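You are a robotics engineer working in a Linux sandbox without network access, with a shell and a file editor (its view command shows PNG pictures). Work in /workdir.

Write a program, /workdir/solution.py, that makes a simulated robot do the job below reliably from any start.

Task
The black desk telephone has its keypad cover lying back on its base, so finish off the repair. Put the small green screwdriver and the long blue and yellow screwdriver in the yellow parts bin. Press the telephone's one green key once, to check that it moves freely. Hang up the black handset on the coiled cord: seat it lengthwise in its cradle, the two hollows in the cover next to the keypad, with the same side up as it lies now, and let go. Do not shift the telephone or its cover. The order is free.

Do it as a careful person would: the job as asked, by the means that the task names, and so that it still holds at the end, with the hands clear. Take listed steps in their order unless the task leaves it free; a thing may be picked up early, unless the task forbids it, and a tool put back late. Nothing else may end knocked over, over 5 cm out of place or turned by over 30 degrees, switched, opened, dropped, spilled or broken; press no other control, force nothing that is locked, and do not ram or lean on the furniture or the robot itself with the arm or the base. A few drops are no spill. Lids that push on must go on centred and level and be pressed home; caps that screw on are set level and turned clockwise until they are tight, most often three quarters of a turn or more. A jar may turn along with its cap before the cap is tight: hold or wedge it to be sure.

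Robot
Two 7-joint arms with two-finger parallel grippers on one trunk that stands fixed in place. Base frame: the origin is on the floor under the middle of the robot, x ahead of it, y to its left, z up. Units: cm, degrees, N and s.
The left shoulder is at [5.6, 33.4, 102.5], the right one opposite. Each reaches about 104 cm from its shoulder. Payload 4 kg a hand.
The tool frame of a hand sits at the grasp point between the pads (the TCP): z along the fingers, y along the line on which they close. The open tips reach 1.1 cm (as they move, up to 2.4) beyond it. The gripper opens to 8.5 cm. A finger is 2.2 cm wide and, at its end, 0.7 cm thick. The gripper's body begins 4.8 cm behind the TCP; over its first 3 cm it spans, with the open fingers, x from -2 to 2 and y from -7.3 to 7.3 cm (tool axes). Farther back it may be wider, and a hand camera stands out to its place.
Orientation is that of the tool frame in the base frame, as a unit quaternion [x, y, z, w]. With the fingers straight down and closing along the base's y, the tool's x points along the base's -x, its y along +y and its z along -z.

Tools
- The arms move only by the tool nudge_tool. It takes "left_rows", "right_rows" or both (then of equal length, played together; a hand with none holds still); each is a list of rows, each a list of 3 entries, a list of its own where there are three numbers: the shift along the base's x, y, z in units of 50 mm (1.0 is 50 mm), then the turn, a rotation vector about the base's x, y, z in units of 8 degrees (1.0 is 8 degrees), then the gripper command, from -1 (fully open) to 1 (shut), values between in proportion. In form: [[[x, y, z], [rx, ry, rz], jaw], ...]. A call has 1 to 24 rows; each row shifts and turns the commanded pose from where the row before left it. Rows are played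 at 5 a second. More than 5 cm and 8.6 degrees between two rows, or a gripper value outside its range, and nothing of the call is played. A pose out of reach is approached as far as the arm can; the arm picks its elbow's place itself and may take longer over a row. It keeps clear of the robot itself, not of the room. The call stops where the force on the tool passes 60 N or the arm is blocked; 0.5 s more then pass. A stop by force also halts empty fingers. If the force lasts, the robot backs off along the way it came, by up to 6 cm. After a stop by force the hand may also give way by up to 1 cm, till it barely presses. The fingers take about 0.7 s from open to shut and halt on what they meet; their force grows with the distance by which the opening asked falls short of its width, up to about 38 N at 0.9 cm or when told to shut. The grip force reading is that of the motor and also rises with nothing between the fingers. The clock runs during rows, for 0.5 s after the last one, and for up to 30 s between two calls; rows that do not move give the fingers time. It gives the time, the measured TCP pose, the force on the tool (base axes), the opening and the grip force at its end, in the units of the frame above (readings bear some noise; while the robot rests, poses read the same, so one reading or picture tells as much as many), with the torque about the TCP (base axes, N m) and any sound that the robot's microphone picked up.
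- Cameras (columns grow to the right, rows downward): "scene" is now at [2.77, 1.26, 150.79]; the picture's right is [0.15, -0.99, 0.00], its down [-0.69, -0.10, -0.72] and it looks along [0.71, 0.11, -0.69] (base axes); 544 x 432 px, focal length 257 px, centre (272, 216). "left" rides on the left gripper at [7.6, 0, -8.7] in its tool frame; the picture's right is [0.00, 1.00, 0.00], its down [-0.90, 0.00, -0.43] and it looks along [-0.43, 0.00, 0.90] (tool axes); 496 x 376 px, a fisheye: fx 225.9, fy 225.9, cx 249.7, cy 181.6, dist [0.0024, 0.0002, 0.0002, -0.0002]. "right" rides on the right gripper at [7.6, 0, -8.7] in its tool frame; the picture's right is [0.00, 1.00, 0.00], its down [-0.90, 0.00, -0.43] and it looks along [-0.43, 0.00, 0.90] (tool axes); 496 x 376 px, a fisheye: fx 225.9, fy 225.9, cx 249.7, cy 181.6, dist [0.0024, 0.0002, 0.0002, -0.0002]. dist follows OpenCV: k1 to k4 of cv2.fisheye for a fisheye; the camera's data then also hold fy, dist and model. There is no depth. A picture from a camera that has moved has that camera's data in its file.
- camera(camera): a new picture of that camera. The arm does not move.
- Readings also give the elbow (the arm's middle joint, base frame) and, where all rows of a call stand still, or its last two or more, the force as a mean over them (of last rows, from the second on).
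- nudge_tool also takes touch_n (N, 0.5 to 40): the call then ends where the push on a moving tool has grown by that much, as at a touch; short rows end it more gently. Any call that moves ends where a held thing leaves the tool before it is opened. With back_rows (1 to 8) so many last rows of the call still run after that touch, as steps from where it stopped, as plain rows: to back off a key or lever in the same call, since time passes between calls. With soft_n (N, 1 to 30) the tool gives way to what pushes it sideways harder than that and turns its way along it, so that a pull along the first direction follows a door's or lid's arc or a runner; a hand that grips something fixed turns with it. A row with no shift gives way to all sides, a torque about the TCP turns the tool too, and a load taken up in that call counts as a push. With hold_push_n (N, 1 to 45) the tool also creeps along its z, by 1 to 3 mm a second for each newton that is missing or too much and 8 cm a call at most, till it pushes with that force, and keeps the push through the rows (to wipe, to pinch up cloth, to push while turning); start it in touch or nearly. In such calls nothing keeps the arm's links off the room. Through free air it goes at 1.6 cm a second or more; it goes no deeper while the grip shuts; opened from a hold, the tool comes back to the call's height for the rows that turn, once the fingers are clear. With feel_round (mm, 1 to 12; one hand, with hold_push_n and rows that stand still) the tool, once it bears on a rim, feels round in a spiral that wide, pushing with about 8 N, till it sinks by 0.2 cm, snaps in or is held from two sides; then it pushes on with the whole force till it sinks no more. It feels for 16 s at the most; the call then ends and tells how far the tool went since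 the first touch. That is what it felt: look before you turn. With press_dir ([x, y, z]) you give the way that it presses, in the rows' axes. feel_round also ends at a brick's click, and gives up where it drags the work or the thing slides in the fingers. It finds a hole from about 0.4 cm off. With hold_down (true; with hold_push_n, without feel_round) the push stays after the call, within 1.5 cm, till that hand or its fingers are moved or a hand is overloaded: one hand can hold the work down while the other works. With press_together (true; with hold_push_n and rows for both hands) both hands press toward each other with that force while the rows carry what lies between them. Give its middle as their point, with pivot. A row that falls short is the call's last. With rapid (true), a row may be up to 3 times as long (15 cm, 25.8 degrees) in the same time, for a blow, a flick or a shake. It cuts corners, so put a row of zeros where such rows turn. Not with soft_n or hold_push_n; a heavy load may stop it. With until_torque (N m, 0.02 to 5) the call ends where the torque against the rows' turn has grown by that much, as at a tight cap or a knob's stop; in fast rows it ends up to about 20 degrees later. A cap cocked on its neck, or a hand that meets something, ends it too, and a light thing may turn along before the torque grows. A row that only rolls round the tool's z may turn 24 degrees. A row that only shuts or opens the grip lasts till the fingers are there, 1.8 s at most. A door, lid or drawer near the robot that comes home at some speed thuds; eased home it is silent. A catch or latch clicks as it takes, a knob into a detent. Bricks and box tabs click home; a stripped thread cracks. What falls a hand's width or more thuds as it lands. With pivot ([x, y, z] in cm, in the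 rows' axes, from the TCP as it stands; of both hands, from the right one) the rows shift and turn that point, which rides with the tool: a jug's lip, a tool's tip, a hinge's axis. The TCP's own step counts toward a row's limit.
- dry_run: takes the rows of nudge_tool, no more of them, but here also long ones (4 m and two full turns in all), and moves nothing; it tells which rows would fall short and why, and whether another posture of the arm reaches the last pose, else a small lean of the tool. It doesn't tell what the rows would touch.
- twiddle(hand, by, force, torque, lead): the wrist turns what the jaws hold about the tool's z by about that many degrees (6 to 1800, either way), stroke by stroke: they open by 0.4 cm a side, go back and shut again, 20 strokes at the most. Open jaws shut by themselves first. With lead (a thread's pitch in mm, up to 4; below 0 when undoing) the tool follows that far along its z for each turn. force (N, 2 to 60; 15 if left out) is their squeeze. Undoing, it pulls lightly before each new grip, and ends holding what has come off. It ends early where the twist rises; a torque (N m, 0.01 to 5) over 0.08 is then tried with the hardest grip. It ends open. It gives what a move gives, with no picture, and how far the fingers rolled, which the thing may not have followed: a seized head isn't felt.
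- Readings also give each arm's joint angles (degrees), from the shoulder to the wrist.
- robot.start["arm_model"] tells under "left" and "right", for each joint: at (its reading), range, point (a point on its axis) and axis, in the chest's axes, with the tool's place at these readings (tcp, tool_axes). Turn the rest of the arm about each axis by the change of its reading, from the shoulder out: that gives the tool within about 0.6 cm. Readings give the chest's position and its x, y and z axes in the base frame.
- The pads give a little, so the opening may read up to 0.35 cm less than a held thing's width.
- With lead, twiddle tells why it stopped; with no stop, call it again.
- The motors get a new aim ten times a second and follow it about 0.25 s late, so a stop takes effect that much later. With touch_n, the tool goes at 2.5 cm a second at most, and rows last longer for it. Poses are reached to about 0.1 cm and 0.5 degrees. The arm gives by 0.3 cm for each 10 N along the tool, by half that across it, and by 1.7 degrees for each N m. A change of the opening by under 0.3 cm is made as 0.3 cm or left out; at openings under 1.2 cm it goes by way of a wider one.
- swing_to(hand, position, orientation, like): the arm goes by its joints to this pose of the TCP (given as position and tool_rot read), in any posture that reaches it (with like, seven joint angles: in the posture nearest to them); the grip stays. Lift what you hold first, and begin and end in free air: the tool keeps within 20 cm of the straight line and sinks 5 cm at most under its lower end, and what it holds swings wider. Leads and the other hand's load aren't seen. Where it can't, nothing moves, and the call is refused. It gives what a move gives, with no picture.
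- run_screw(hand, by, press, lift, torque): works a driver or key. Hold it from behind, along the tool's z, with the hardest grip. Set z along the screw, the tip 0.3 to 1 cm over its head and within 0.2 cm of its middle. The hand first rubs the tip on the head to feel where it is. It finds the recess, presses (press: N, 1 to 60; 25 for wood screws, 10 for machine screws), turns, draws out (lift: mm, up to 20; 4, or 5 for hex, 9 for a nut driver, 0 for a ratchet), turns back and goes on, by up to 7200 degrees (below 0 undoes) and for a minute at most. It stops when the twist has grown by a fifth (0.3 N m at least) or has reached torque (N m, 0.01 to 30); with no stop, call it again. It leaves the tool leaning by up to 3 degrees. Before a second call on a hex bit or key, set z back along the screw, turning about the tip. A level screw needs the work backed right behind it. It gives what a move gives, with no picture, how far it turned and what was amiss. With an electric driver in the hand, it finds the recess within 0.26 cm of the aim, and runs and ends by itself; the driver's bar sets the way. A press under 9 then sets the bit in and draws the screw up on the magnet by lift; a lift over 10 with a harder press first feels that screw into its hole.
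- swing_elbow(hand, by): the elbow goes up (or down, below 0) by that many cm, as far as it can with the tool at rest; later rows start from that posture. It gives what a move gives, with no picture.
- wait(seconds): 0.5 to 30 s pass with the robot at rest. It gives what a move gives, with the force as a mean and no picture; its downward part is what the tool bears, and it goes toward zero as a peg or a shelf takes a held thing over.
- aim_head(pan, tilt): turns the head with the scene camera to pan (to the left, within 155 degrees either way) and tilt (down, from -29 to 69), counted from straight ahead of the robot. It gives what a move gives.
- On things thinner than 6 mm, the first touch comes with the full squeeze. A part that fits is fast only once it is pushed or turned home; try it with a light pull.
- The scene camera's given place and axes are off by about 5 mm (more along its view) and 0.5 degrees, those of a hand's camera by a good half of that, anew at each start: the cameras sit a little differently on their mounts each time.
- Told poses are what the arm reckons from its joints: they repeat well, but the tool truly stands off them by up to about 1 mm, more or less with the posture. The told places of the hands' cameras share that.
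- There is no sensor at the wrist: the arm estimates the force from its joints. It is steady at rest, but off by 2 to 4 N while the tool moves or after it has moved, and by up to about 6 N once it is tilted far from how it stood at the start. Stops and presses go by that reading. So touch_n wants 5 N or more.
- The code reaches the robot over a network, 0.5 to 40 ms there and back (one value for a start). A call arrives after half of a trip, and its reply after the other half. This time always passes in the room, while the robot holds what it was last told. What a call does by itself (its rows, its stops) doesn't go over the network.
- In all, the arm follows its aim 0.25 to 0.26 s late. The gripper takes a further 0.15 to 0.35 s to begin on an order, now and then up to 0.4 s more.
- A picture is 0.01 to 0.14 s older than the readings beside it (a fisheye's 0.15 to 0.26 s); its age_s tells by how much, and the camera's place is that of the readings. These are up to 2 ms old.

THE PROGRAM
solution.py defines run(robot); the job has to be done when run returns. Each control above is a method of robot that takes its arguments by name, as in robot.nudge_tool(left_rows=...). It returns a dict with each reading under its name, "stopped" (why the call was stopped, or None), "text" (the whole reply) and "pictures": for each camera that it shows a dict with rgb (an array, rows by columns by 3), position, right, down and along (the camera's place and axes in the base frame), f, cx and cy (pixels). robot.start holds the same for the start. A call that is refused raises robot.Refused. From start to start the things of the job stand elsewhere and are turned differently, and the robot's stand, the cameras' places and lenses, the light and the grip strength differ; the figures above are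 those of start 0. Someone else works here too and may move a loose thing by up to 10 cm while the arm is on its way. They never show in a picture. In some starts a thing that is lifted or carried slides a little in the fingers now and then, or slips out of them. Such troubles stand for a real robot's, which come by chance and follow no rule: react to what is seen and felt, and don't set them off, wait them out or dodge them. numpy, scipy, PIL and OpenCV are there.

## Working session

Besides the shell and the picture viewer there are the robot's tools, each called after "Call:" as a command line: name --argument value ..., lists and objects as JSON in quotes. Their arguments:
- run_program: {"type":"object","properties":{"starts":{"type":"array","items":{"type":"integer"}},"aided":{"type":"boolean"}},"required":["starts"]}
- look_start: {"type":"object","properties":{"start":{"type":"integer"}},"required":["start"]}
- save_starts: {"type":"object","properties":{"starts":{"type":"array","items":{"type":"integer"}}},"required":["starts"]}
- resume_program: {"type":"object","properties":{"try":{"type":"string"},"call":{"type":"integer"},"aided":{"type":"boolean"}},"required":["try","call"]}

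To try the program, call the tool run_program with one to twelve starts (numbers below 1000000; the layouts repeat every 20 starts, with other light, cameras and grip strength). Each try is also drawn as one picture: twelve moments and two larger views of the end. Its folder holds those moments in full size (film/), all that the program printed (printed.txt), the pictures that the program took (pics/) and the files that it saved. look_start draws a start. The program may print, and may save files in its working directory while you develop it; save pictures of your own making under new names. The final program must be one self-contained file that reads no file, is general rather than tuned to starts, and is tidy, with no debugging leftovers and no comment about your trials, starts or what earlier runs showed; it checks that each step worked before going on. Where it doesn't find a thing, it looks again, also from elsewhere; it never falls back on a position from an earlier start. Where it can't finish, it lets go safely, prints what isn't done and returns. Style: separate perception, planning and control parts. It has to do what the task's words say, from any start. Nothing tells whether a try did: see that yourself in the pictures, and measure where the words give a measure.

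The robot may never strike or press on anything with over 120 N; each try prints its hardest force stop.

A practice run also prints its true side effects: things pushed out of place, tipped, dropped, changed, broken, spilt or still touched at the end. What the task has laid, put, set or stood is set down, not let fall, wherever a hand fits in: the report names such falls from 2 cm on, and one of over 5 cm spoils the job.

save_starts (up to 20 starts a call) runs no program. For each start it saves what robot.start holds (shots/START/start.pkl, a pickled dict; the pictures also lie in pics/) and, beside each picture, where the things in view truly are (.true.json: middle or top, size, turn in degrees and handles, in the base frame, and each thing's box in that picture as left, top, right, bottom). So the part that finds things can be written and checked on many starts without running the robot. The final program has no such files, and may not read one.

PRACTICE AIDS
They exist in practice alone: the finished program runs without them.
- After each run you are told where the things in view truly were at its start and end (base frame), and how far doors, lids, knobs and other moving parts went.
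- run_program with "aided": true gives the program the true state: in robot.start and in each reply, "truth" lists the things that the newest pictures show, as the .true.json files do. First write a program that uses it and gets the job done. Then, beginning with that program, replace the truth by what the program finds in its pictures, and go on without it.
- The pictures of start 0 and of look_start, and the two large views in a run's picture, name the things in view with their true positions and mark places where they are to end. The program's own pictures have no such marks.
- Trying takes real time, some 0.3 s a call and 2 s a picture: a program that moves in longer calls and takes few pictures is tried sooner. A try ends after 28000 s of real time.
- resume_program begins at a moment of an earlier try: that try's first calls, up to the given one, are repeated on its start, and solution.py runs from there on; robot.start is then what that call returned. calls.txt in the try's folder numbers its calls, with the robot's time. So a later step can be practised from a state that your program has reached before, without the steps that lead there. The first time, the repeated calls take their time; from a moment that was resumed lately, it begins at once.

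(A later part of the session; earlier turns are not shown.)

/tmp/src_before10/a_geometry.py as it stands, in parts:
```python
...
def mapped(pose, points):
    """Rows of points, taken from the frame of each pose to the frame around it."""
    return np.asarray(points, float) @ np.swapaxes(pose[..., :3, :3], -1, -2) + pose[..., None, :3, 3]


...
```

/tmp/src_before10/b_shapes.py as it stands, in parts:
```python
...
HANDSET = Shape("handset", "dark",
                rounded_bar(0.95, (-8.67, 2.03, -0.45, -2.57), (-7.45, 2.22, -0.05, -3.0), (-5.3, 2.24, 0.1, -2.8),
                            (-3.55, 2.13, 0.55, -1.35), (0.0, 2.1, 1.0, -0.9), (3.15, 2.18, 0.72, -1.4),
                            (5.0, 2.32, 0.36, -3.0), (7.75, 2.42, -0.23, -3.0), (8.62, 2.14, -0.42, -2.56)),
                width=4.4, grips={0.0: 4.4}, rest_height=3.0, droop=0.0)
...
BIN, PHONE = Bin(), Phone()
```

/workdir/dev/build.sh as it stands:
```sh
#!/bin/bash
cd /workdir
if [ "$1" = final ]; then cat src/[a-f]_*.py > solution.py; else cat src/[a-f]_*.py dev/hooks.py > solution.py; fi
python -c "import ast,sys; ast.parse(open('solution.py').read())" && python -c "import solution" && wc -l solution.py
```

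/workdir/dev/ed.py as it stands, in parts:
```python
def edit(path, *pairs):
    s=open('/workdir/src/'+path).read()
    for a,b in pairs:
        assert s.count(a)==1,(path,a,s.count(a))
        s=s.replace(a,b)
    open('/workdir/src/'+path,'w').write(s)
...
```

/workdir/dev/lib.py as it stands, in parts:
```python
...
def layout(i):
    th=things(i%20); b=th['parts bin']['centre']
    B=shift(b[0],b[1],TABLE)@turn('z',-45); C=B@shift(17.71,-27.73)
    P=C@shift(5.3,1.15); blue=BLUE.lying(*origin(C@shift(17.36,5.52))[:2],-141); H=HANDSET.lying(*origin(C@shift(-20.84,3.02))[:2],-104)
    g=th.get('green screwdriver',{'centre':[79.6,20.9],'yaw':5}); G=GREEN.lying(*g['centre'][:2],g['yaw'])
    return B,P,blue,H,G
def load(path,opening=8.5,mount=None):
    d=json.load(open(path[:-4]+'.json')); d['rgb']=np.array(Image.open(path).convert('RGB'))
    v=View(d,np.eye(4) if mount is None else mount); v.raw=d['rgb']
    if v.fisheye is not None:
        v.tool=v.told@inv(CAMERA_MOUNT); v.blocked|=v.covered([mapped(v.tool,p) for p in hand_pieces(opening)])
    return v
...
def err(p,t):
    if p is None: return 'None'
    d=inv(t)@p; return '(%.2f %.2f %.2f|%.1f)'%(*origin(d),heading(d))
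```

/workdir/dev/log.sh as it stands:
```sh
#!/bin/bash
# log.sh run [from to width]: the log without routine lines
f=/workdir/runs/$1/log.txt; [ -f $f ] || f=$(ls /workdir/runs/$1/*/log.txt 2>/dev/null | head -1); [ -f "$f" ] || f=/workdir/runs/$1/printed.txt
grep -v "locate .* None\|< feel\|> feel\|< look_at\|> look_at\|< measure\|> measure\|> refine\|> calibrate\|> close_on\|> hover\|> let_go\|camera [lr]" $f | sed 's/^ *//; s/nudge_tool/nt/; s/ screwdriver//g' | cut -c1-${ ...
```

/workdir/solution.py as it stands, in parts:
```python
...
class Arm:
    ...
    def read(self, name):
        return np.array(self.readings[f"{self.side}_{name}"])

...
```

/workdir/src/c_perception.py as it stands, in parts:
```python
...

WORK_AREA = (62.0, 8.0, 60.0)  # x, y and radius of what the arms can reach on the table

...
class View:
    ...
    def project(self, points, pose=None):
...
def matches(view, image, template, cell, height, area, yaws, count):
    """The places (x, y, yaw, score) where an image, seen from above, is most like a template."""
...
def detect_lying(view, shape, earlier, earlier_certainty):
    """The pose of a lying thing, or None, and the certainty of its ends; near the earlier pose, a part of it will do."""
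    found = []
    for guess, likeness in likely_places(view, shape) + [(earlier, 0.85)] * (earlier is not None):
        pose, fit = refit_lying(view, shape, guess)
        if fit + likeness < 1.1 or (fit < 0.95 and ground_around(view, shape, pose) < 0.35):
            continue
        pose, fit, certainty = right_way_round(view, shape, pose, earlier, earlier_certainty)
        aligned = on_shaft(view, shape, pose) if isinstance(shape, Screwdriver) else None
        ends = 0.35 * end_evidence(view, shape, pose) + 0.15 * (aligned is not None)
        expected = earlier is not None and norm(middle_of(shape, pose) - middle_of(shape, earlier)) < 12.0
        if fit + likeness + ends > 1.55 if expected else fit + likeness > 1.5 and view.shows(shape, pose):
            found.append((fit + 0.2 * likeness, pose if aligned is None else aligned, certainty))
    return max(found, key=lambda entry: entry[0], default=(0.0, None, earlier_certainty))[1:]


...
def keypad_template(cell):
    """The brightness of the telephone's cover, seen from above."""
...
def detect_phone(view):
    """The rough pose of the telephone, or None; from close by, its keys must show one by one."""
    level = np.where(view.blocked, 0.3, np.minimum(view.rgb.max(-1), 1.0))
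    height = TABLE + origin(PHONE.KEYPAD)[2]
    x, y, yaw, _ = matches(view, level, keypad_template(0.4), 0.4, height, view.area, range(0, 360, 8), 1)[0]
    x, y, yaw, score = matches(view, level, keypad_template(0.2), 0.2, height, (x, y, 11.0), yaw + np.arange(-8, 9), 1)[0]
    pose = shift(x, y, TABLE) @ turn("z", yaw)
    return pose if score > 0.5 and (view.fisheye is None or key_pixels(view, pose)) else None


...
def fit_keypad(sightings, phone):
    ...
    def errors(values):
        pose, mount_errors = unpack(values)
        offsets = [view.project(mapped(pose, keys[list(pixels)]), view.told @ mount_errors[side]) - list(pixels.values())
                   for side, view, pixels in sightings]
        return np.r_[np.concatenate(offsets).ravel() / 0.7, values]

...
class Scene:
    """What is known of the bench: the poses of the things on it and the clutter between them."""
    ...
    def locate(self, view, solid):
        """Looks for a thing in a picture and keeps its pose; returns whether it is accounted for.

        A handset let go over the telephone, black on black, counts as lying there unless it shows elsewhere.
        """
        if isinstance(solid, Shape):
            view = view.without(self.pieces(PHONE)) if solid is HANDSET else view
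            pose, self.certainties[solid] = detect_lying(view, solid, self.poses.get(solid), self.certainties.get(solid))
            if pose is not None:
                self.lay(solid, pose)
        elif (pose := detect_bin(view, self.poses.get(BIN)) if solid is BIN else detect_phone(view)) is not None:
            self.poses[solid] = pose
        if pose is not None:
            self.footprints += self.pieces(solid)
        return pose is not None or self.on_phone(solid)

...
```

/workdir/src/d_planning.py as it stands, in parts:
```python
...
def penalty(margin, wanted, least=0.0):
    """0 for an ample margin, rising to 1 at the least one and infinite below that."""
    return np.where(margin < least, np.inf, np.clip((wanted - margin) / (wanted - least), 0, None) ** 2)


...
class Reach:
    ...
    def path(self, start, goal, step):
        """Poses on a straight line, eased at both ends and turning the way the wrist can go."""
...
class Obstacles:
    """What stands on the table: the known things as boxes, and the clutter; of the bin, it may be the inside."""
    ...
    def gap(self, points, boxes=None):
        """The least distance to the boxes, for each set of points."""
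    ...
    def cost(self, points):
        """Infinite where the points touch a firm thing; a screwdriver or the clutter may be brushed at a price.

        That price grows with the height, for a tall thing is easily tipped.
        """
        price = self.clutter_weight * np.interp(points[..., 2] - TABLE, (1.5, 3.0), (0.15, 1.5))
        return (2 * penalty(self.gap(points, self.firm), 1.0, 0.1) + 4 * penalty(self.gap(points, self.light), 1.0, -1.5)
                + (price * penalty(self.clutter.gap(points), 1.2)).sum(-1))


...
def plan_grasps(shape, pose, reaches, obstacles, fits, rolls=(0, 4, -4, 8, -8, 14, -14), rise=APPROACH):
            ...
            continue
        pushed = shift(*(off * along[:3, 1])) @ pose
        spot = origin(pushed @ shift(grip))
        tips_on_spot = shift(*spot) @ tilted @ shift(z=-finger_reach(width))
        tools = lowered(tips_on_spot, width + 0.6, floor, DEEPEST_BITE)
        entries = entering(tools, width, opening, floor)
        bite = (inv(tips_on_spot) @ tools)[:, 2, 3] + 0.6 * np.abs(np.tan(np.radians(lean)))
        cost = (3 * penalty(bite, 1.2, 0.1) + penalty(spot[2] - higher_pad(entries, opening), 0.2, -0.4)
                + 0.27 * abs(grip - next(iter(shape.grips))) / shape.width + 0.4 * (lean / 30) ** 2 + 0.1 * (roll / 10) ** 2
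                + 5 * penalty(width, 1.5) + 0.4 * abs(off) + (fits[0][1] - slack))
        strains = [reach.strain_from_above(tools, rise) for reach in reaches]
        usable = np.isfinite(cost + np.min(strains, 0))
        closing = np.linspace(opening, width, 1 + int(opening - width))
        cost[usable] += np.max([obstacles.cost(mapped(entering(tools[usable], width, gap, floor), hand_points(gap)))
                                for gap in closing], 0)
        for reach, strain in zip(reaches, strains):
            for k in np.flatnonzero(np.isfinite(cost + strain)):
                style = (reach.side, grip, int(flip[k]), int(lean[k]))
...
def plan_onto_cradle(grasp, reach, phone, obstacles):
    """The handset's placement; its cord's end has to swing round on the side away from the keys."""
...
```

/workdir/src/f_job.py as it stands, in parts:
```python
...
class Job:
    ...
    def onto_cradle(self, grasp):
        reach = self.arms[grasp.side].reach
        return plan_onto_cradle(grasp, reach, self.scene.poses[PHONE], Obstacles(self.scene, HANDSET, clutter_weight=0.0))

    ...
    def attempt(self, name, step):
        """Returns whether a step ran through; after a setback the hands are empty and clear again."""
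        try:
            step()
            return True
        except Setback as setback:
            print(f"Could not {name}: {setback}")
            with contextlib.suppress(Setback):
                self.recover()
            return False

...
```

```bash
cd /workdir && dev/log.sh 026_start68 150 400 150 | grep -v "^locate parts\|swing_to\|^> carry\|^< refine" | head -130
```

```text
locate blue (75.47 -8.12 75.90|yaw 32.0 pitch 3.0)
locate blue (74.63 -6.67 75.90|yaw 47.1 pitch 3.0)
> find blue
locate blue (66.01 -14.76 75.90|yaw -141.5 pitch 3.0)
locate blue (66.04 -14.67 75.90|yaw -142.0 pitch 3.0)
#126 nt R t=313 rows 3 at [69.01, -12.44, 95.31] F [0.5, 1.3, 0.6] w 2.96 j3 1
#127 nt R t=314 rows 6 at [69.12, -12.51, 85.61] F [0.4, 0.5, 0.7] w 2.96 j3 2 | blue  [2.8, -0.4, 10.1] span 4.0
locate blue (65.98 -14.59 75.90|yaw -141.9 pitch 3.0)
#130 nt R t=324 rows 1 at [69.03, -12.37, 85.59] F [0.8, 0.4, 0.7] w 2.96 j3 2 | blue  [2.8, -0.6, 10.0] span 4.0
< hover_over Grasp('right', -3.6, 0, 6) open 3.0 cost 2.26 tool (69.00 -12.36 77.64|yaw -141.5 pitch -6.0)
#131 nt R t=329 rows 21 at [69.03, -12.39, 77.6] F [2.2, 0.1, 0.4] w 2.96 j3 2 | blue  [3.6, -0.1, 2.1] span 4.0
#134 nt R t=332 rows 3 at [69.04, -12.38, 77.63] F [2.0, 0.3, 0.7] w 2.15 j3 2 | blue  [3.6, -0.1, 2.1] span 4.0
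< close_on True
#135 nt R t=334 rows 7 at [69.0, -12.41, 85.63] F [1.1, -0.4, -1.4] w 2.15 j3 3 | blue  [3.6, -0.1, 2.1] span 4.1
> lower_into_bin 3.50
fit_held [0.2s] told (65.97 -14.65 83.87|yaw -141.9 pitch 2.9) fitted (65.92 -14.78 83.86|yaw -140.9 pitch 2.9) rel (0.12 0.08 -0.00|yaw 1.1 pitch 0.0
into_bin Placement(1.79 tool (53.74 24.88 78.45|yaw 11.5 pitch -5.3) thing (57.39 26.28 76.76|yaw 15.0 pitch 3.0))
#138 nt R t=336 rows 4 at [69.0, -12.43, 91.61] F [1.4, -0.4, -0.4] w 2.15 j3 3 | blue  [3.6, -0.1, 2.1] span 5.4
#139 nt R t=339 rows 10 at [64.86, -2.5, 93.16] F [1.2, 1.3, -1.4] w 2.15 j3 -8 | blue  [3.6, -0.1, 2.1] span 7.8
! DROP blue (64.21 -5.95 90.76|yaw -99.5 pitch 13.2)
#140 nt R t=341 rows 5 at [64.88, -2.48, 93.21] F [1.2, 1.1, 0.0] w 2.77 j3 -8 heard: thud
#141 nt R t=343 rows 3 at [64.88, -2.48, 93.21] F [1.3, 1.2, 0.1] w 0.00 j3 -8
! carry: it slipped out of the fingers
! lower_into_bin: it slipped out of the fingers
! stow: it slipped out of the fingers
> recover
#143 nt R t=346 rows 3 at [64.88, -2.48, 93.21] F [1.3, 1.2, 0.0] w 3.78 j3 -8
#144 nt R t=347 rows 2 at [64.81, -2.48, 95.45] F [1.3, 0.5, -0.1] w 3.78 j3 -8
#145 nt R t=349 rows 3 at [64.83, -2.51, 95.46] F [1.3, 0.3, 0.0] w 8.50 j3 -8
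> stow blue
> check_bin
locate green (53.00 22.12 75.93|yaw -169.4 pitch 3.0)
in bin ['green']
> pick_up blue function
> find blue
locate blue (70.76 -7.60 75.90|yaw -69.0 pitch 3.0)
locate blue (70.66 -7.64 75.90|yaw -69.1 pitch 3.0)
#156 nt L t=392 rows 3 at [68.19, -0.63, 95.32] F [0.1, 1.2, -0.7] w 4.25 j3 -1
#157 nt L t=394 rows 6 at [68.1, -0.59, 85.6] F [-1.0, -0.7, -1.3] w 4.25 j3 -1
locate blue (70.62 -7.66 75.90|yaw -69.5 pitch 3.0)
#160 nt L t=404 rows 1 at [68.1, -0.59, 85.59] F [-0.3, -0.6, -1.3] w 4.25 j3 -1
< hover_over Grasp('left', -7.3, 0, 6) open 4.2 cost 0.26 tool (68.11 -0.66 77.61|yaw -69.1 pitch -6.0)
#161 nt L t=409 rows 21 at [68.12, -0.55, 77.57] F [0.0, 0.9, -1.1] w 4.25 j3 -1 | blue  [7.2, -0.1, 2.2] span 4.5
#164 nt L t=411 rows 1 at [68.12, -0.57, 77.61] F [0.0, 0.8, -1.1] w 4.25 j3 -1 | blue  [7.2, -0.1, 2.3] span 4.5
#165 nt L t=412 rows 3 at [68.13, -0.56, 77.61] F [0.0, 1.0, -0.9] w 2.69 j3 -1 | blue  [7.2, -0.1, 2.3] span 4.4
< close_on True
#166 nt L t=415 rows 4 at [68.15, 0.97, 77.95] F [0.4, -0.2, -2.0] w 2.69 j3 -2 | blue  [7.3, -0.0, 2.2] span 4.3
#167 nt L t=417 rows 3 at [68.15, 0.95, 77.96] F [0.4, -0.1, -1.1] w 4.49 j3 -2 | blue  [7.2, 0.2, 2.9] span 5.2
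#168 nt L t=420 rows 14 at [68.1, 0.96, 93.61] F [1.3, 0.5, -1.7] w 4.49 j3 -2
#169 nt L t=421 rows 1 at [68.18, 0.94, 95.39] F [0.8, -0.7, -0.7] w 4.49 j3 -3
#170 nt L t=423 rows 3 at [68.17, 0.94, 95.41] F [0.7, -0.7, -1.0] w 8.46 j3 -3
> find blue
locate blue (69.92 -6.41 75.90|yaw -74.7 pitch 3.0)
locate blue (69.95 -6.47 75.90|yaw -74.8 pitch 3.0)
#177 nt L t=452 rows 3 at [68.34, -0.96, 95.9] F [-0.5, 0.2, -1.5] w 4.10 j3 -2
#178 nt L t=454 rows 6 at [68.36, -1.02, 85.52] F [0.5, 0.4, -0.7] w 4.10 j3 -2 | blue  [5.5, 0.6, 9.6] span 5.2
locate blue (69.89 -6.47 75.90|yaw -75.3 pitch 3.0)
#181 nt L t=465 rows 1 at [68.34, -1.01, 85.45] F [0.3, 0.4, -1.3] w 4.10 j3 -2 | blue  [5.5, 0.5, 9.5] span 5.2
< hover_over Grasp('left', -5.7, 0, 0) open 4.1 cost 0.72 tool (68.36 -0.99 77.51|yaw -75.3 pitch -0.0)
#182 nt L t=470 rows 21 at [68.32, -1.0, 77.4] F [-0.2, 0.3, 0.0] w 4.10 j3 -2 | blue  [5.5, -0.1, 1.5] span 5.2
#185 nt L t=472 rows 1 at [68.31, -0.99, 77.4] F [-0.4, 0.5, -0.2] w 4.10 j3 -2 | blue  [5.5, -0.1, 1.5] span 5.2
#186 nt L t=473 rows 3 at [68.33, -0.98, 77.5] F [-0.6, 0.3, -0.4] w 2.61 j3 -2 | blue  [5.5, -0.1, 1.6] span 5.2
< close_on True
#187 nt L t=475 rows 7 at [68.3, -0.97, 85.45] F [0.1, 0.3, -3.3] w 2.61 j3 -2 | blue  [5.6, -0.1, 1.7] span 5.1
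> lower_into_bin 3.50
fit_held [0.2s] told (69.85 -6.46 83.86|yaw -75.3 pitch 2.9) fitted (70.14 -6.38 83.86|yaw -71.0 pitch 2.9) rel (0.00 0.31 0.00|yaw 4.3 pitch -0.0) fi
into_bin Placement(2.08 tool (52.34 23.02 78.18|yaw 14.4 pitch 0.5) thing (57.71 24.99 76.58|yaw 19.0 pitch 3.0))
#190 nt L t=478 rows 3 at [68.32, -0.97, 89.75] F [0.9, 2.1, -2.2] w 2.61 j3 -2 | blue  [5.5, -0.1, 1.7] span 4.7
#191 nt L t=482 rows 18 at [53.0, 20.77, 91.76] F [-0.1, 0.6, -2.8] w 2.61 j3 20 | blue  [5.5, -0.1, 1.7] span 5.7
#192 nt L t=483 rows 2 at [51.75, 22.49, 91.96] F [-0.1, -0.1, -1.5] w 2.61 j3 22 | blue  [5.6, -0.1, 1.6] span 5.4
#193 swing_elbow L t=484 at [51.77, 22.49, 91.92] F [-0.1, -0.1, -1.6] w 2.61 j3 22 | blue  [5.6, -0.1, 1.7] span 5.4
fit_held [0.3s] told (57.14 24.40 90.29|yaw 18.5 pitch 3.3) fitted (57.12 24.27 90.28|yaw 17.9 pitch 3.4) rel (-0.06 -0.11 0.00|yaw -0.5 pitch -0.0) f
into_bin Placement(2.00 tool (52.38 23.00 78.18|yaw 14.9 pitch 0.4) thing (57.71 24.89 76.57|yaw 19.0 pitch 3.0))
#196 nt L t=486 rows 1 at [51.92, 22.56, 91.88] F [-0.4, 0.0, -1.6] w 2.61 j3 22 | blue  [5.6, -0.1, 1.7] span 5.4
#197 nt L t=490 rows 16 at [51.86, 22.5, 86.11] F [-0.5, -0.9, -2.7] w 2.61 j3 21 | green [1.1, 2.3, 9.9] span 2.7 | blue  [5.5, -0.1, 1.6] span 5.4
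#198 nt L t=491 rows 2 at [52.38, 22.99, 86.15] F [-0.3, -1.3, -2.6] w 2.61 j3 21 | green [0.4, 2.6, 9.8] span 2.7 | blue  [5.5, -0.1, 1.6] span 5.4
#199 nt L t=495 rows 21 at [52.39, 22.99, 79.34] F [-0.3, 0.3, -0.8] w 2.61 j3 19 STOPPED row 20 (left hand): the force on the tool changed by as much
#200 nt L t=497 rows 3 at [52.39, 22.98, 79.34] F [0.1, 1.3, -1.3] w 4.29 j3 20 | green [0.3, 1.6, 3.1] span 2.7 | blue  [5.6, -0.8, 3.2] span 4.0
#201 nt L t=501 rows 15 at [52.39, 23.05, 95.94] F [-0.6, 0.3, -2.0] w 4.29 j3 22
#202 nt L t=502 rows 3 at [52.35, 22.97, 95.91] F [-0.3, 0.3, -1.6] w 8.50 j3 22
< lower_into_bin True
> check_bin
locate blue (57.37 25.60 76.20|yaw 17.4 pitch 3.0)
locate green (53.01 22.16 75.93|yaw -168.2 pitch 3.0)
in bin ['green', 'blue']
> hang_up
> pick_up handset function
> find handset
locate blue (57.23 25.60 76.20|yaw 17.4 pitch 3.0)
locate green (53.03 22.12 75.93|yaw -168.4 pitch 3.0)
locate green (52.53 22.05 75.93|yaw -168.8 pitch 3.0)
locate handset (37.17 10.53 78.00|yaw -104.5 pitch -0.0)
locate blue (57.43 25.74 76.20|yaw 17.6 pitch 3.0)
locate green (53.18 22.30 75.93|yaw -167.7 pitch 3.0)
locate handset (37.18 10.57 78.00|yaw -104.1 pitch -0.0)
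#230 nt L t=560 rows 3 at [37.12, 10.44, 95.24] F [0.7, 0.4, -2.0] w 6.98 j3 -3
#231 nt L t=561 rows 5 at [37.1, 10.54, 86.63] F [0.0, -0.5, -0.9] w 6.98 j3 -1
locate handset (37.20 10.50 78.00|yaw -104.4 pitch -0.0)
#234 nt L t=566 rows 1 at [37.22, 10.5, 86.72] F [-0.1, -0.3, -0.5] w 6.98 j3 -1
< hover_over Grasp('left', 0.0, 0, -6) open 7.0 cost 0.04 tool (37.18 10.43 78.71|yaw -104.4 pitch 6.0)
#235 nt L t=571 rows 23 at [37.21, 10.45, 78.14] F [0.3, -0.2, -0.2] w 6.98 j3 0
#238 nt L t=574 rows 1 at [37.14, 10.37, 78.76] F [0.1, -0.8, -1.4] w 6.98 j3 -0
#239 nt L t=575 rows 3 at [37.14, 10.37, 78.76] F [0.0, -0.8, -1.3] w 4.45 j3 -0 | telep [-0.0, 0.0, 1.8] span 4.0
< close_on True
#240 nt L t=577 rows 7 at [37.17, 10.36, 86.73] F [0.9, 0.5, -4.4] w 4.45 j3 -2 | telep [0.0, 0.0, 1.7] span 4.0
#241 nt L t=581 rows 18 at [40.18, 4.47, 88.46] F [-0.6, 0.7, -2.5] w 4.45 j3 21 | telep [0.0, -0.1, 1.8] span 6.0
#242 swing_elbow L t=582 at [40.17, 4.48, 88.43] F [-0.7, 0.9, -2.9] w 4.45 j3 21 | telep [0.0, -0.1, 1.7] span 6.0
#243 nt L t=585 rows 12 at [41.93, 1.09, 89.52] F [-0.4, 0.0, -2.6] w 4.45 j3 33 | telep [0.0, -0.0, 1.7] span 5.7
#244 swing_elbow L t=586 at [41.96, 1.08, 89.49] F [0.4, 0.1, -2.7] w 4.45 j3 29 | telep [0.0, -0.1, 1.8] span 5.7
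fit_held [0.5s] told (41.94 1.07 88.76|yaw 45.0 pitch -4.9) fitted (41.88 1.08 88.75|yaw 44.9 pitch -4.9) rel (-0.04 0.05 0.00|yaw -0.1 pitch -0.0) fi
phone (54.42 -9.34 75.00|yaw -44.9 pitch -0.0) keys 17 {'left': [0.09, -0.12, 0.35, -0.23, -0.06, -0.21], 'right': [-0.1, -0.03, -0.11, -0.44, 0.08, 0
#247 nt L t=589 rows 3 at [45.79, -2.72, 89.4] F [-0.1, 1.2, -2.9] w 4.45 j3 28 | telep [0.1, -0.0, 1.8] span 5.7
! DROP handset (45.72 -2.72 88.68|yaw 44.8 pitch -4.9)
#248 nt L t=591 rows 5 at [45.79, -2.73, 89.45] F [0.1, 1.2, -1.3] w 4.95 j3 28
#249 nt L t=593 rows 3 at [45.78, -2.72, 89.47] F [0.2, 1.1, -1.2] w 0.00 j3 28
! carry: it slipped out of the fingers
! hang_up: it slipped out of the fingers
> recover
#251 nt L t=596 rows 3 at [45.78, -2.72, 89.46] F [0.1, 1.0, -1.2] w 6.01 j3 28
#252 nt L t=598 rows 5 at [45.85, -2.72, 95.25] F [-0.7, 0.4, -2.7] w 6.01 j3 29
#253 nt L t=600 rows 3 at [45.85, -2.72, 95.25] F [-0.7, 0.4, -2.7] w 8.50 j3 29
> hang_up
> pick_up handset function
> find handset
locate handset (43.87 -0.23 78.00|yaw 56.3 pitch -0.0)
locate handset (43.86 -0.23 78.00|yaw 56.3 pitch -0.0)
#260 nt L t=619 rows 3 at [43.88, -0.15, 95.24] F [0.0, 0.8, -0.3] w 6.98 j3 2
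#261 nt L t=621 rows 5 at [43.91, -0.19, 86.73] F [-1.1, 0.6, -0.9] w 6.98 j3 1
locate handset (43.89 -0.19 78.00|yaw 56.4 pitch -0.0)
#264 nt L t=626 rows 1 at [43.91, -0.18, 86.73] F [-1.1, 0.6, -0.9] w 6.98 j3 1
```

```bash
cd /workdir && dev/build.sh final && awk 'length>120{print FILENAME": "FNR": "length}' src/*.py; python -m pyflakes solution.py 2>&1 | head; python - <<'E'
import ast,re,collections
s=open('/workdir/solution.py').read(); t=ast.parse(s)
names=collections.Counter(re.findall(r'[A-Za-z_][A-Za-z_0-9]*',s))
for n in ast.walk(t):
    if isinstance(n,(ast.FunctionDef,ast.ClassDef)) and names[n.name]<2: print('unused',n.name)
    if isinstance(n,ast.Name) and isinstance(n.ctx,ast.Store) and names[n.id]<2: print('unused var',n.id,n.lineno)
    if isinstance(n,ast.FunctionDef):
        used={m.id for m in ast.walk(n) if isinstance(m,ast.Name) and isinstance(m.ctx,ast.Load)}
        for a in n.args.args:
            if a.arg not in used and a.arg!='self': print('unused arg',n.name,a.arg)
        for m in ast.walk(n):
            if isinstance(m,ast.Name) and isinstance(m.ctx,ast.Store) and m.id not in used and m.id!='_': print('unused local',n.name,m.id)
    if isinstance(n,(ast.Import,ast.ImportFrom)):
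        for a in n.names:
            if names[(a.asname or a.name)]<2: print('unused import',a.name)
E
```

```text
1877 solution.py
src/c_perception.py: 307: 121
src/c_perception.py: 398: 122
src/c_perception.py: 435: 121
src/c_perception.py: 544: 121
src/d_planning.py: 114: 121
src/d_planning.py: 236: 124
src/f_job.py: 323: 122
python3.13: No module named pyflakes
unused run
```

```bash
cd /workdir/dev && python - <<'E'
from ed import *
edit('c_perception.py',
 ('"""The pose of a lying thing, or None, and the certainty of its ends; near the earlier pose, a part of it will do."""','"""A lying thing\'s pose, or None, and the certainty of its ends; near the earlier pose, a part of it will do."""'),
 ('''    x, y, yaw, score = matches(view, level, keypad_template(0.2), 0.2, height, (x, y, 11.0), yaw + np.arange(-8, 9), 1)[0]
''','''    yaws = yaw + np.arange(-8, 9)
    x, y, yaw, score = matches(view, level, keypad_template(0.2), 0.2, height, (x, y, 11.0), yaws, 1)[0]
'''),
 ('''        offsets = [view.project(mapped(pose, keys[list(pixels)]), view.told @ mount_errors[side]) - list(pixels.values())
                   for side, view, pixels in sightings]''','''        offsets = [view.project(mapped(pose, keys[list(seen)]), view.told @ mount_errors[side]) - list(seen.values())
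                   for side, view, seen in sightings]'''),
 ('''            pose, self.certainties[solid] = detect_lying(view, solid, self.poses.get(solid), self.certainties.get(solid))
''','''            earlier, certainty = self.poses.get(solid), self.certainties.get(solid)
            pose, self.certainties[solid] = detect_lying(view, solid, earlier, certainty)
'''),
 ('WORK_AREA = (62.0, 8.0, 60.0)','WORK_AREA = (60.0, 0.0, 60.0)'))
edit('d_planning.py',
 ('''        return (2 * penalty(self.gap(points, self.firm), 1.0, 0.1) + 4 * penalty(self.gap(points, self.light), 1.0, -1.5)
                + (price''','''        return (2 * penalty(self.gap(points, self.firm), 1.0, 0.1)
                + 4 * penalty(self.gap(points, self.light), 1.0, -1.5)
                + (price'''),
 ('''                + 0.27 * abs(grip - next(iter(shape.grips))) / shape.width + 0.4 * (lean / 30) ** 2 + 0.1 * (roll / 10) ** 2
                + 5 * penalty(width, 1.5) + 0.4 * abs(off) + (fits[0][1] - slack))''','''                + 0.27 * abs(grip - next(iter(shape.grips))) / shape.width + 5 * penalty(width, 1.5)
                + 0.4 * (lean / 30) ** 2 + 0.1 * (roll / 10) ** 2 + 0.4 * abs(off) + (fits[0][1] - slack))'''))
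edit('f_job.py',
 ('''        reach = self.arms[grasp.side].reach
        return plan_onto_cradle(grasp, reach, self.scene.poses[PHONE], Obstacles(self.scene, HANDSET, clutter_weight=0.0))''','''        obstacles = Obstacles(self.scene, HANDSET, clutter_weight=0.0)
        return plan_onto_cradle(grasp, self.arms[grasp.side].reach, self.scene.poses[PHONE], obstacles)'''),
 ('''        except Setback as setback:
            print(f"Could not {name}: {setback}")''','''        except (Setback, ValueError, LookupError, cv2.error) as setback:
            print(f"Could not {name}: {setback}")'''))
E
cat > p5.py <<'E'
from k1 import *
bad=0
for run in sorted(glob.glob('/workdir/runs/0[12]*_start*')):
    run=os.path.basename(run); i=int(run.split('start')[1])
    if int(run[:3])<int(sys.argv[1]) or int(run[:3])>int(sys.argv[2]) or run[:3] in ('024','027'): continue
    fs=[f for f in sorted(glob.glob(f'/workdir/runs/{run}/pics/*scene.png')) if not os.path.basename(f).startswith('000')]
    if not fs: continue
    v=load(fs[0]); B,Pn,_,H,_=layout(i); out=[]
    for area in ((62.,8.,60.),WORK_AREA):
        v.area=area; sc=Scene.__new__(Scene); sc.poses,sc.certainties,sc.footprints={}, {}, []
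        for s in (PHONE,BIN,HANDSET): sc.locate(v,s)
        out.append(' '.join(err(sc.poses.get(s),t) for s,t in ((PHONE,Pn),(BIN,B),(HANDSET,H))))
    print(run,out[0],'||',out[1],flush=True)
E
(timeout 570 python p5.py 17 20 > /tmp/a.txt 2>&1 &); timeout 570 python p5.py 21 26 > /tmp/b.txt 2>&1; sleep 20; cat /tmp/a.txt /tmp/b.txt | sed 's/ -\?0\.00|/|/g; s/\([0-9]\.[0-9]\)[0-9]/\1/g; s/_start/ /' 
```

```text
017 20 (0.2 -0.3|-1.0) (-0.1 -0.3|-0.4) (0.2 -0.1|-0.7) || (0.2 -0.3|-1.0) (-0.1 -0.3|-0.4) (0.2 -0.1|-0.7)
017 21 (0.4 -0.0|-2.0) (1.7 0.2|-7.0) (0.1 0.5|-1.5) || (0.4 -0.0|-1.0) (1.7 0.2|-7.0) (0.1 0.5|-1.5)
017 23 (-0.6 0.6|-1.0) (-0.6 0.6|-0.1) (-0.8 -0.1|-1.1) || (-0.6 0.6|-1.0) (-0.6 0.6|-0.1) (-0.8 -0.1|-1.1)
017 25 (-0.0 0.5|-1.0) (0.1 1.5|0.5) (-0.6 0.1|-1.8) || (-0.0 0.5|-1.0) (0.1 1.5|0.5) (-0.6 0.1|-1.8)
018 20 (0.2 -0.3|-1.0) (-0.1 -0.2|-0.2) (0.2 -0.1|-0.7) || (0.2 -0.3|-1.0) (-0.1 -0.2|-0.2) (0.2 -0.1|-0.7)
019 20 (0.2 -0.3|-1.0) (-0.1 -0.3|-0.4) (0.2 -0.1|-0.6) || (0.2 -0.3|-1.0) (-0.1 -0.3|-0.4) (0.2 -0.1|-0.6)
019 24 (-0.7 -0.9|-0.0) (-0.9 -1.3|-1.2) (0.3 -1.1|-0.1) || (-0.7 -0.9|-0.0) (-0.9 -1.3|-1.2) (0.3 -1.1|-0.1)
019 30 (-0.6 0.6|-0.0) (-0.7 0.6|0.2) (-0.7 -0.0|-1.3) || (-0.5 0.6|-0.0) (-0.7 0.6|0.2) (-0.7 -0.0|-1.3)
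019 39 (-0.6 0.0|-1.0) (-0.7 -0.0|0.0) (-0.3 -0.6|-0.4) || (-0.6 -0.0|-1.0) (-0.7 -0.0|0.0) (-0.3 -0.6|-0.4)
020 22 (-0.1 0.0|-2.0) (-0.3 0.0|0.1) (-0.1 -0.2|-1.2) || (-0.3 -0.0|-1.0) (-0.3 0.0|0.1) (-0.1 -0.2|-1.2)
020 26 (0.1 0.3|-1.0) (-0.0 0.0|-0.0) (-0.1 0.1|-0.4) || (0.1 0.3|-1.0) (-0.0 0.0|-0.0) (-0.1 0.1|-0.4)
020 27 (0.5 1.2|-1.0) (0.7 2.2|-2.8) (-1.1 1.1|-2.1) || (0.7 1.3|-2.0) (0.7 2.2|-2.8) (-1.1 1.1|-2.1)
020 28 (-0.9 -0.1|-1.0) (-0.6 0.2|0.6) (-0.4 -0.5|-1.3) || (-0.9 -0.1|-1.0) (-0.6 0.2|0.6) (-0.4 -0.5|-1.3)
020 30 (-0.6 0.6|-0.0) (-0.7 0.6|0.2) (-0.7 -0.0|-1.5) || (-0.5 0.6|-0.0) (-0.7 0.6|0.2) (-0.7 -0.0|-1.5)
020 44 (-0.4 0.8|-0.0) (-0.7 0.5|-0.1) (-0.7 -0.0|-0.1) || (-0.4 0.8|-0.0) (-0.7 0.5|-0.1) (-0.7 -0.0|-0.1)
021 29 (0.3 -0.1|-0.0) (-0.0 -0.2|0.3) (0.2 0.0|-0.8) || (0.3 -0.0|-1.0) (-0.0 -0.2|0.3) (0.2 0.0|-0.8)
021 31 (-0.4 0.7|-1.0) (-0.5 1.0|-0.2) (-0.9 -0.1|-1.2) || (-0.4 0.6|-1.0) (-0.5 1.0|-0.2) (-0.9 -0.1|-1.2)
021 32 (1.2 -0.1|-1.0) (0.6 0.4|-0.0) (0.3 0.4|-1.1) || (1.2 -0.0|-1.0) (0.6 0.4|-0.0) (0.3 0.4|-1.1)
021 33 (0.5 -0.0|-1.0) (-0.1 -0.3|-0.4) (0.4 0.1|-0.8) || (0.5 -0.1|-0.0) (-0.1 -0.3|-0.4) (0.4 0.1|-0.8)
021 34 (-0.9 -0.6|-1.0) (-1.1 -0.6|-0.0) (0.0 -1.1|-1.0) || (-0.9 -0.6|-0.0) (-1.1 -0.6|-0.0) (0.0 -1.1|-1.0)
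021 35 (-0.1 0.6|-1.0) (-0.9 0.7|0.5) (-0.5 -0.2|-0.9) || (-0.1 0.5|-0.0) (-0.9 0.7|0.5) (-0.5 -0.2|-0.9)
021 36 (0.1 0.3|-1.0) (-0.4 0.3|0.4) (-0.2 -0.2|-0.3) || (0.1 0.3|-1.0) (-0.4 0.3|0.4) (-0.2 -0.2|-0.3)
021 37 (0.4 2.1|-1.0) (0.2 2.7|-0.2) (-1.7 1.1|-1.2) || (0.4 2.1|-1.0) (0.2 2.7|-0.2) (-1.7 1.1|-1.2)
021 38 (-0.3 0.0|-0.0) (-0.6 0.0|0.5) (-0.2 -0.4|-0.1) || (-0.3 0.2|-1.0) (-0.6 0.0|0.5) (-0.2 -0.4|-0.1)
021 40 (-1.1 -0.2|-1.0) (-1.1 -0.2|0.2) (-0.3 -0.9|-1.2) || (-1.1 -0.2|-1.0) (-1.1 -0.2|0.2) (-0.3 -0.9|-1.2)
021 41 (-0.0 -0.0|-1.0) (-0.0 0.3|-0.6) (-0.2 -0.0|-1.0) || (0.0 -0.0|-1.0) (-0.0 0.3|-0.6) (-0.2 -0.0|-1.0)
021 47 (1.0 -0.0|-2.0) (0.9 0.1|-0.5) (0.1 0.7|179.0) || (1.0 -0.0|-2.0) (0.9 0.1|-0.5) (0.2 0.7|-1.2)
022 37 (0.4 2.1|-2.0) None None || (0.4 2.1|-1.0) None None
023 42 (0.0 0.2|-1.0) (-0.3 0.0|0.4) (-0.0 -0.2|-0.2) || (0.1 0.1|-0.0) (-0.3 0.0|0.4) (-0.0 -0.2|-0.2)
023 43 (-1.4 0.3|-0.0) (-1.3 0.0|0.1) (-0.6 -0.7|-0.9) || (-1.4 0.2|-0.0) (-1.3 0.0|0.1) (-0.6 -0.7|-0.9)
023 45 (-0.1 -0.6|-1.0) (-0.3 -0.3|-0.1) (0.2 -0.3|-1.8) || (-0.3 -0.6|-1.0) (-0.3 -0.3|-0.1) (0.2 -0.3|-1.8)
023 46 (-1.0 0.0|-1.0) (-0.8 -0.2|0.4) (-0.3 -0.6|-0.4) || (-1.0 -0.0|-1.0) (-0.8 -0.2|0.4) (-0.3 -0.6|-0.4)
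023 54 (-0.0 0.1|-1.0) (0.2 0.1|0.1) (-0.0 0.2|-1.6) || (-0.0 0.3|-1.0) (0.2 0.1|0.1) (-0.0 0.2|-1.6)
023 57 (0.6 1.3|-1.0) (0.2 1.8|-0.2) (-1.1 0.9|-1.5) || (0.6 1.2|-1.0) (0.2 1.8|-0.2) (-1.1 0.9|-1.5)
025 60 (0.8 0.2|-2.0) (0.6 1.1|-0.7) (-0.4 0.5|178.0) || (0.8 0.2|-2.0) (0.6 1.1|-0.7) (-0.4 0.5|178.0)
025 61 (-0.9 0.4|-0.0) (-0.8 0.6|0.2) (-0.8 -0.1|-1.1) || (-0.9 0.6|-1.0) (-0.8 0.6|0.2) (-0.8 -0.1|-1.1)
025 62 (-0.2 1.0|-0.0) (-0.8 1.3|0.6) (-1.1 -0.0|-0.5) || (-0.0 1.1|-1.0) (-0.8 1.3|0.6) (-1.1 -0.0|-0.5)
025 63 (1.1 0.1|-0.0) (0.3 0.7|0.6) (0.1 0.5|-1.0) || (1.1 0.3|-1.0) (0.3 0.7|0.6) (0.1 0.5|-1.0)
025 64 (0.7 0.8|-1.0) (0.3 1.3|-1.1) (-0.6 0.8|-1.1) || (0.7 0.9|-2.0) (0.3 1.3|-1.1) (-0.6 0.8|-1.1)
025 65 (2.0 1.6|-0.0) (1.3 2.0|0.4) (-0.3 1.9|-0.6) || (2.0 1.5|-0.0) (1.3 2.0|0.4) (-0.3 1.9|-0.6)
025 66 (0.8 -0.6|-1.0) (0.4 -0.8|0.5) (0.9 0.0|-0.9) || (0.9 -0.7|-1.0) (0.4 -0.8|0.5) (0.9 0.0|-0.9)
025 67 (-0.7 0.0|-0.0) (-0.8 -0.5|0.4) (-0.1 -0.3|-0.3) || (-0.7 0.0|-0.0) (-0.8 -0.5|0.4) (-0.1 -0.3|-0.3)
026 62 (-0.2 1.0|-0.0) (-0.8 1.3|0.6) (-1.1 -0.0|-0.5) || (-0.0 1.1|-1.0) (-0.8 1.3|0.6) (-1.1 -0.0|-0.5)
026 65 (2.0 1.6|-0.0) (1.3 2.0|0.5) (-0.3 1.9|-0.7) || (2.0 1.5|-0.0) (1.3 2.0|0.5) (-0.3 1.9|-0.7)
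026 66 (0.8 -0.6|-1.0) (0.4 -0.8|0.4) (0.9 0.0|-0.9) || (0.9 -0.7|-1.0) (0.4 -0.8|0.4) (0.9 0.0|-0.9)
026 68 (0.3 0.6|-0.0) (-0.2 0.6|0.4) None || (0.3 0.7|-1.0) (-0.2 0.6|0.4) None
026 69 (0.5 -0.0|-1.0) (0.0 -0.2|0.3) (0.3 -0.0|-0.7) || (0.5 -0.0|-1.0) (0.0 -0.2|0.3) (0.3 -0.0|-0.7)
026 70 (-0.8 -0.4|-2.0) (-0.7 -0.7|0.2) (-0.1 -0.7|-2.2) || (-0.8 -0.5|-1.0) (-0.7 -0.7|0.2) (-0.1 -0.7|-2.2)
```

```bash
cd /workdir && dev/build.sh && awk 'length>120{print FILENAME": "FNR": "length}' src/*.py
```

```text
1986 solution.py
```

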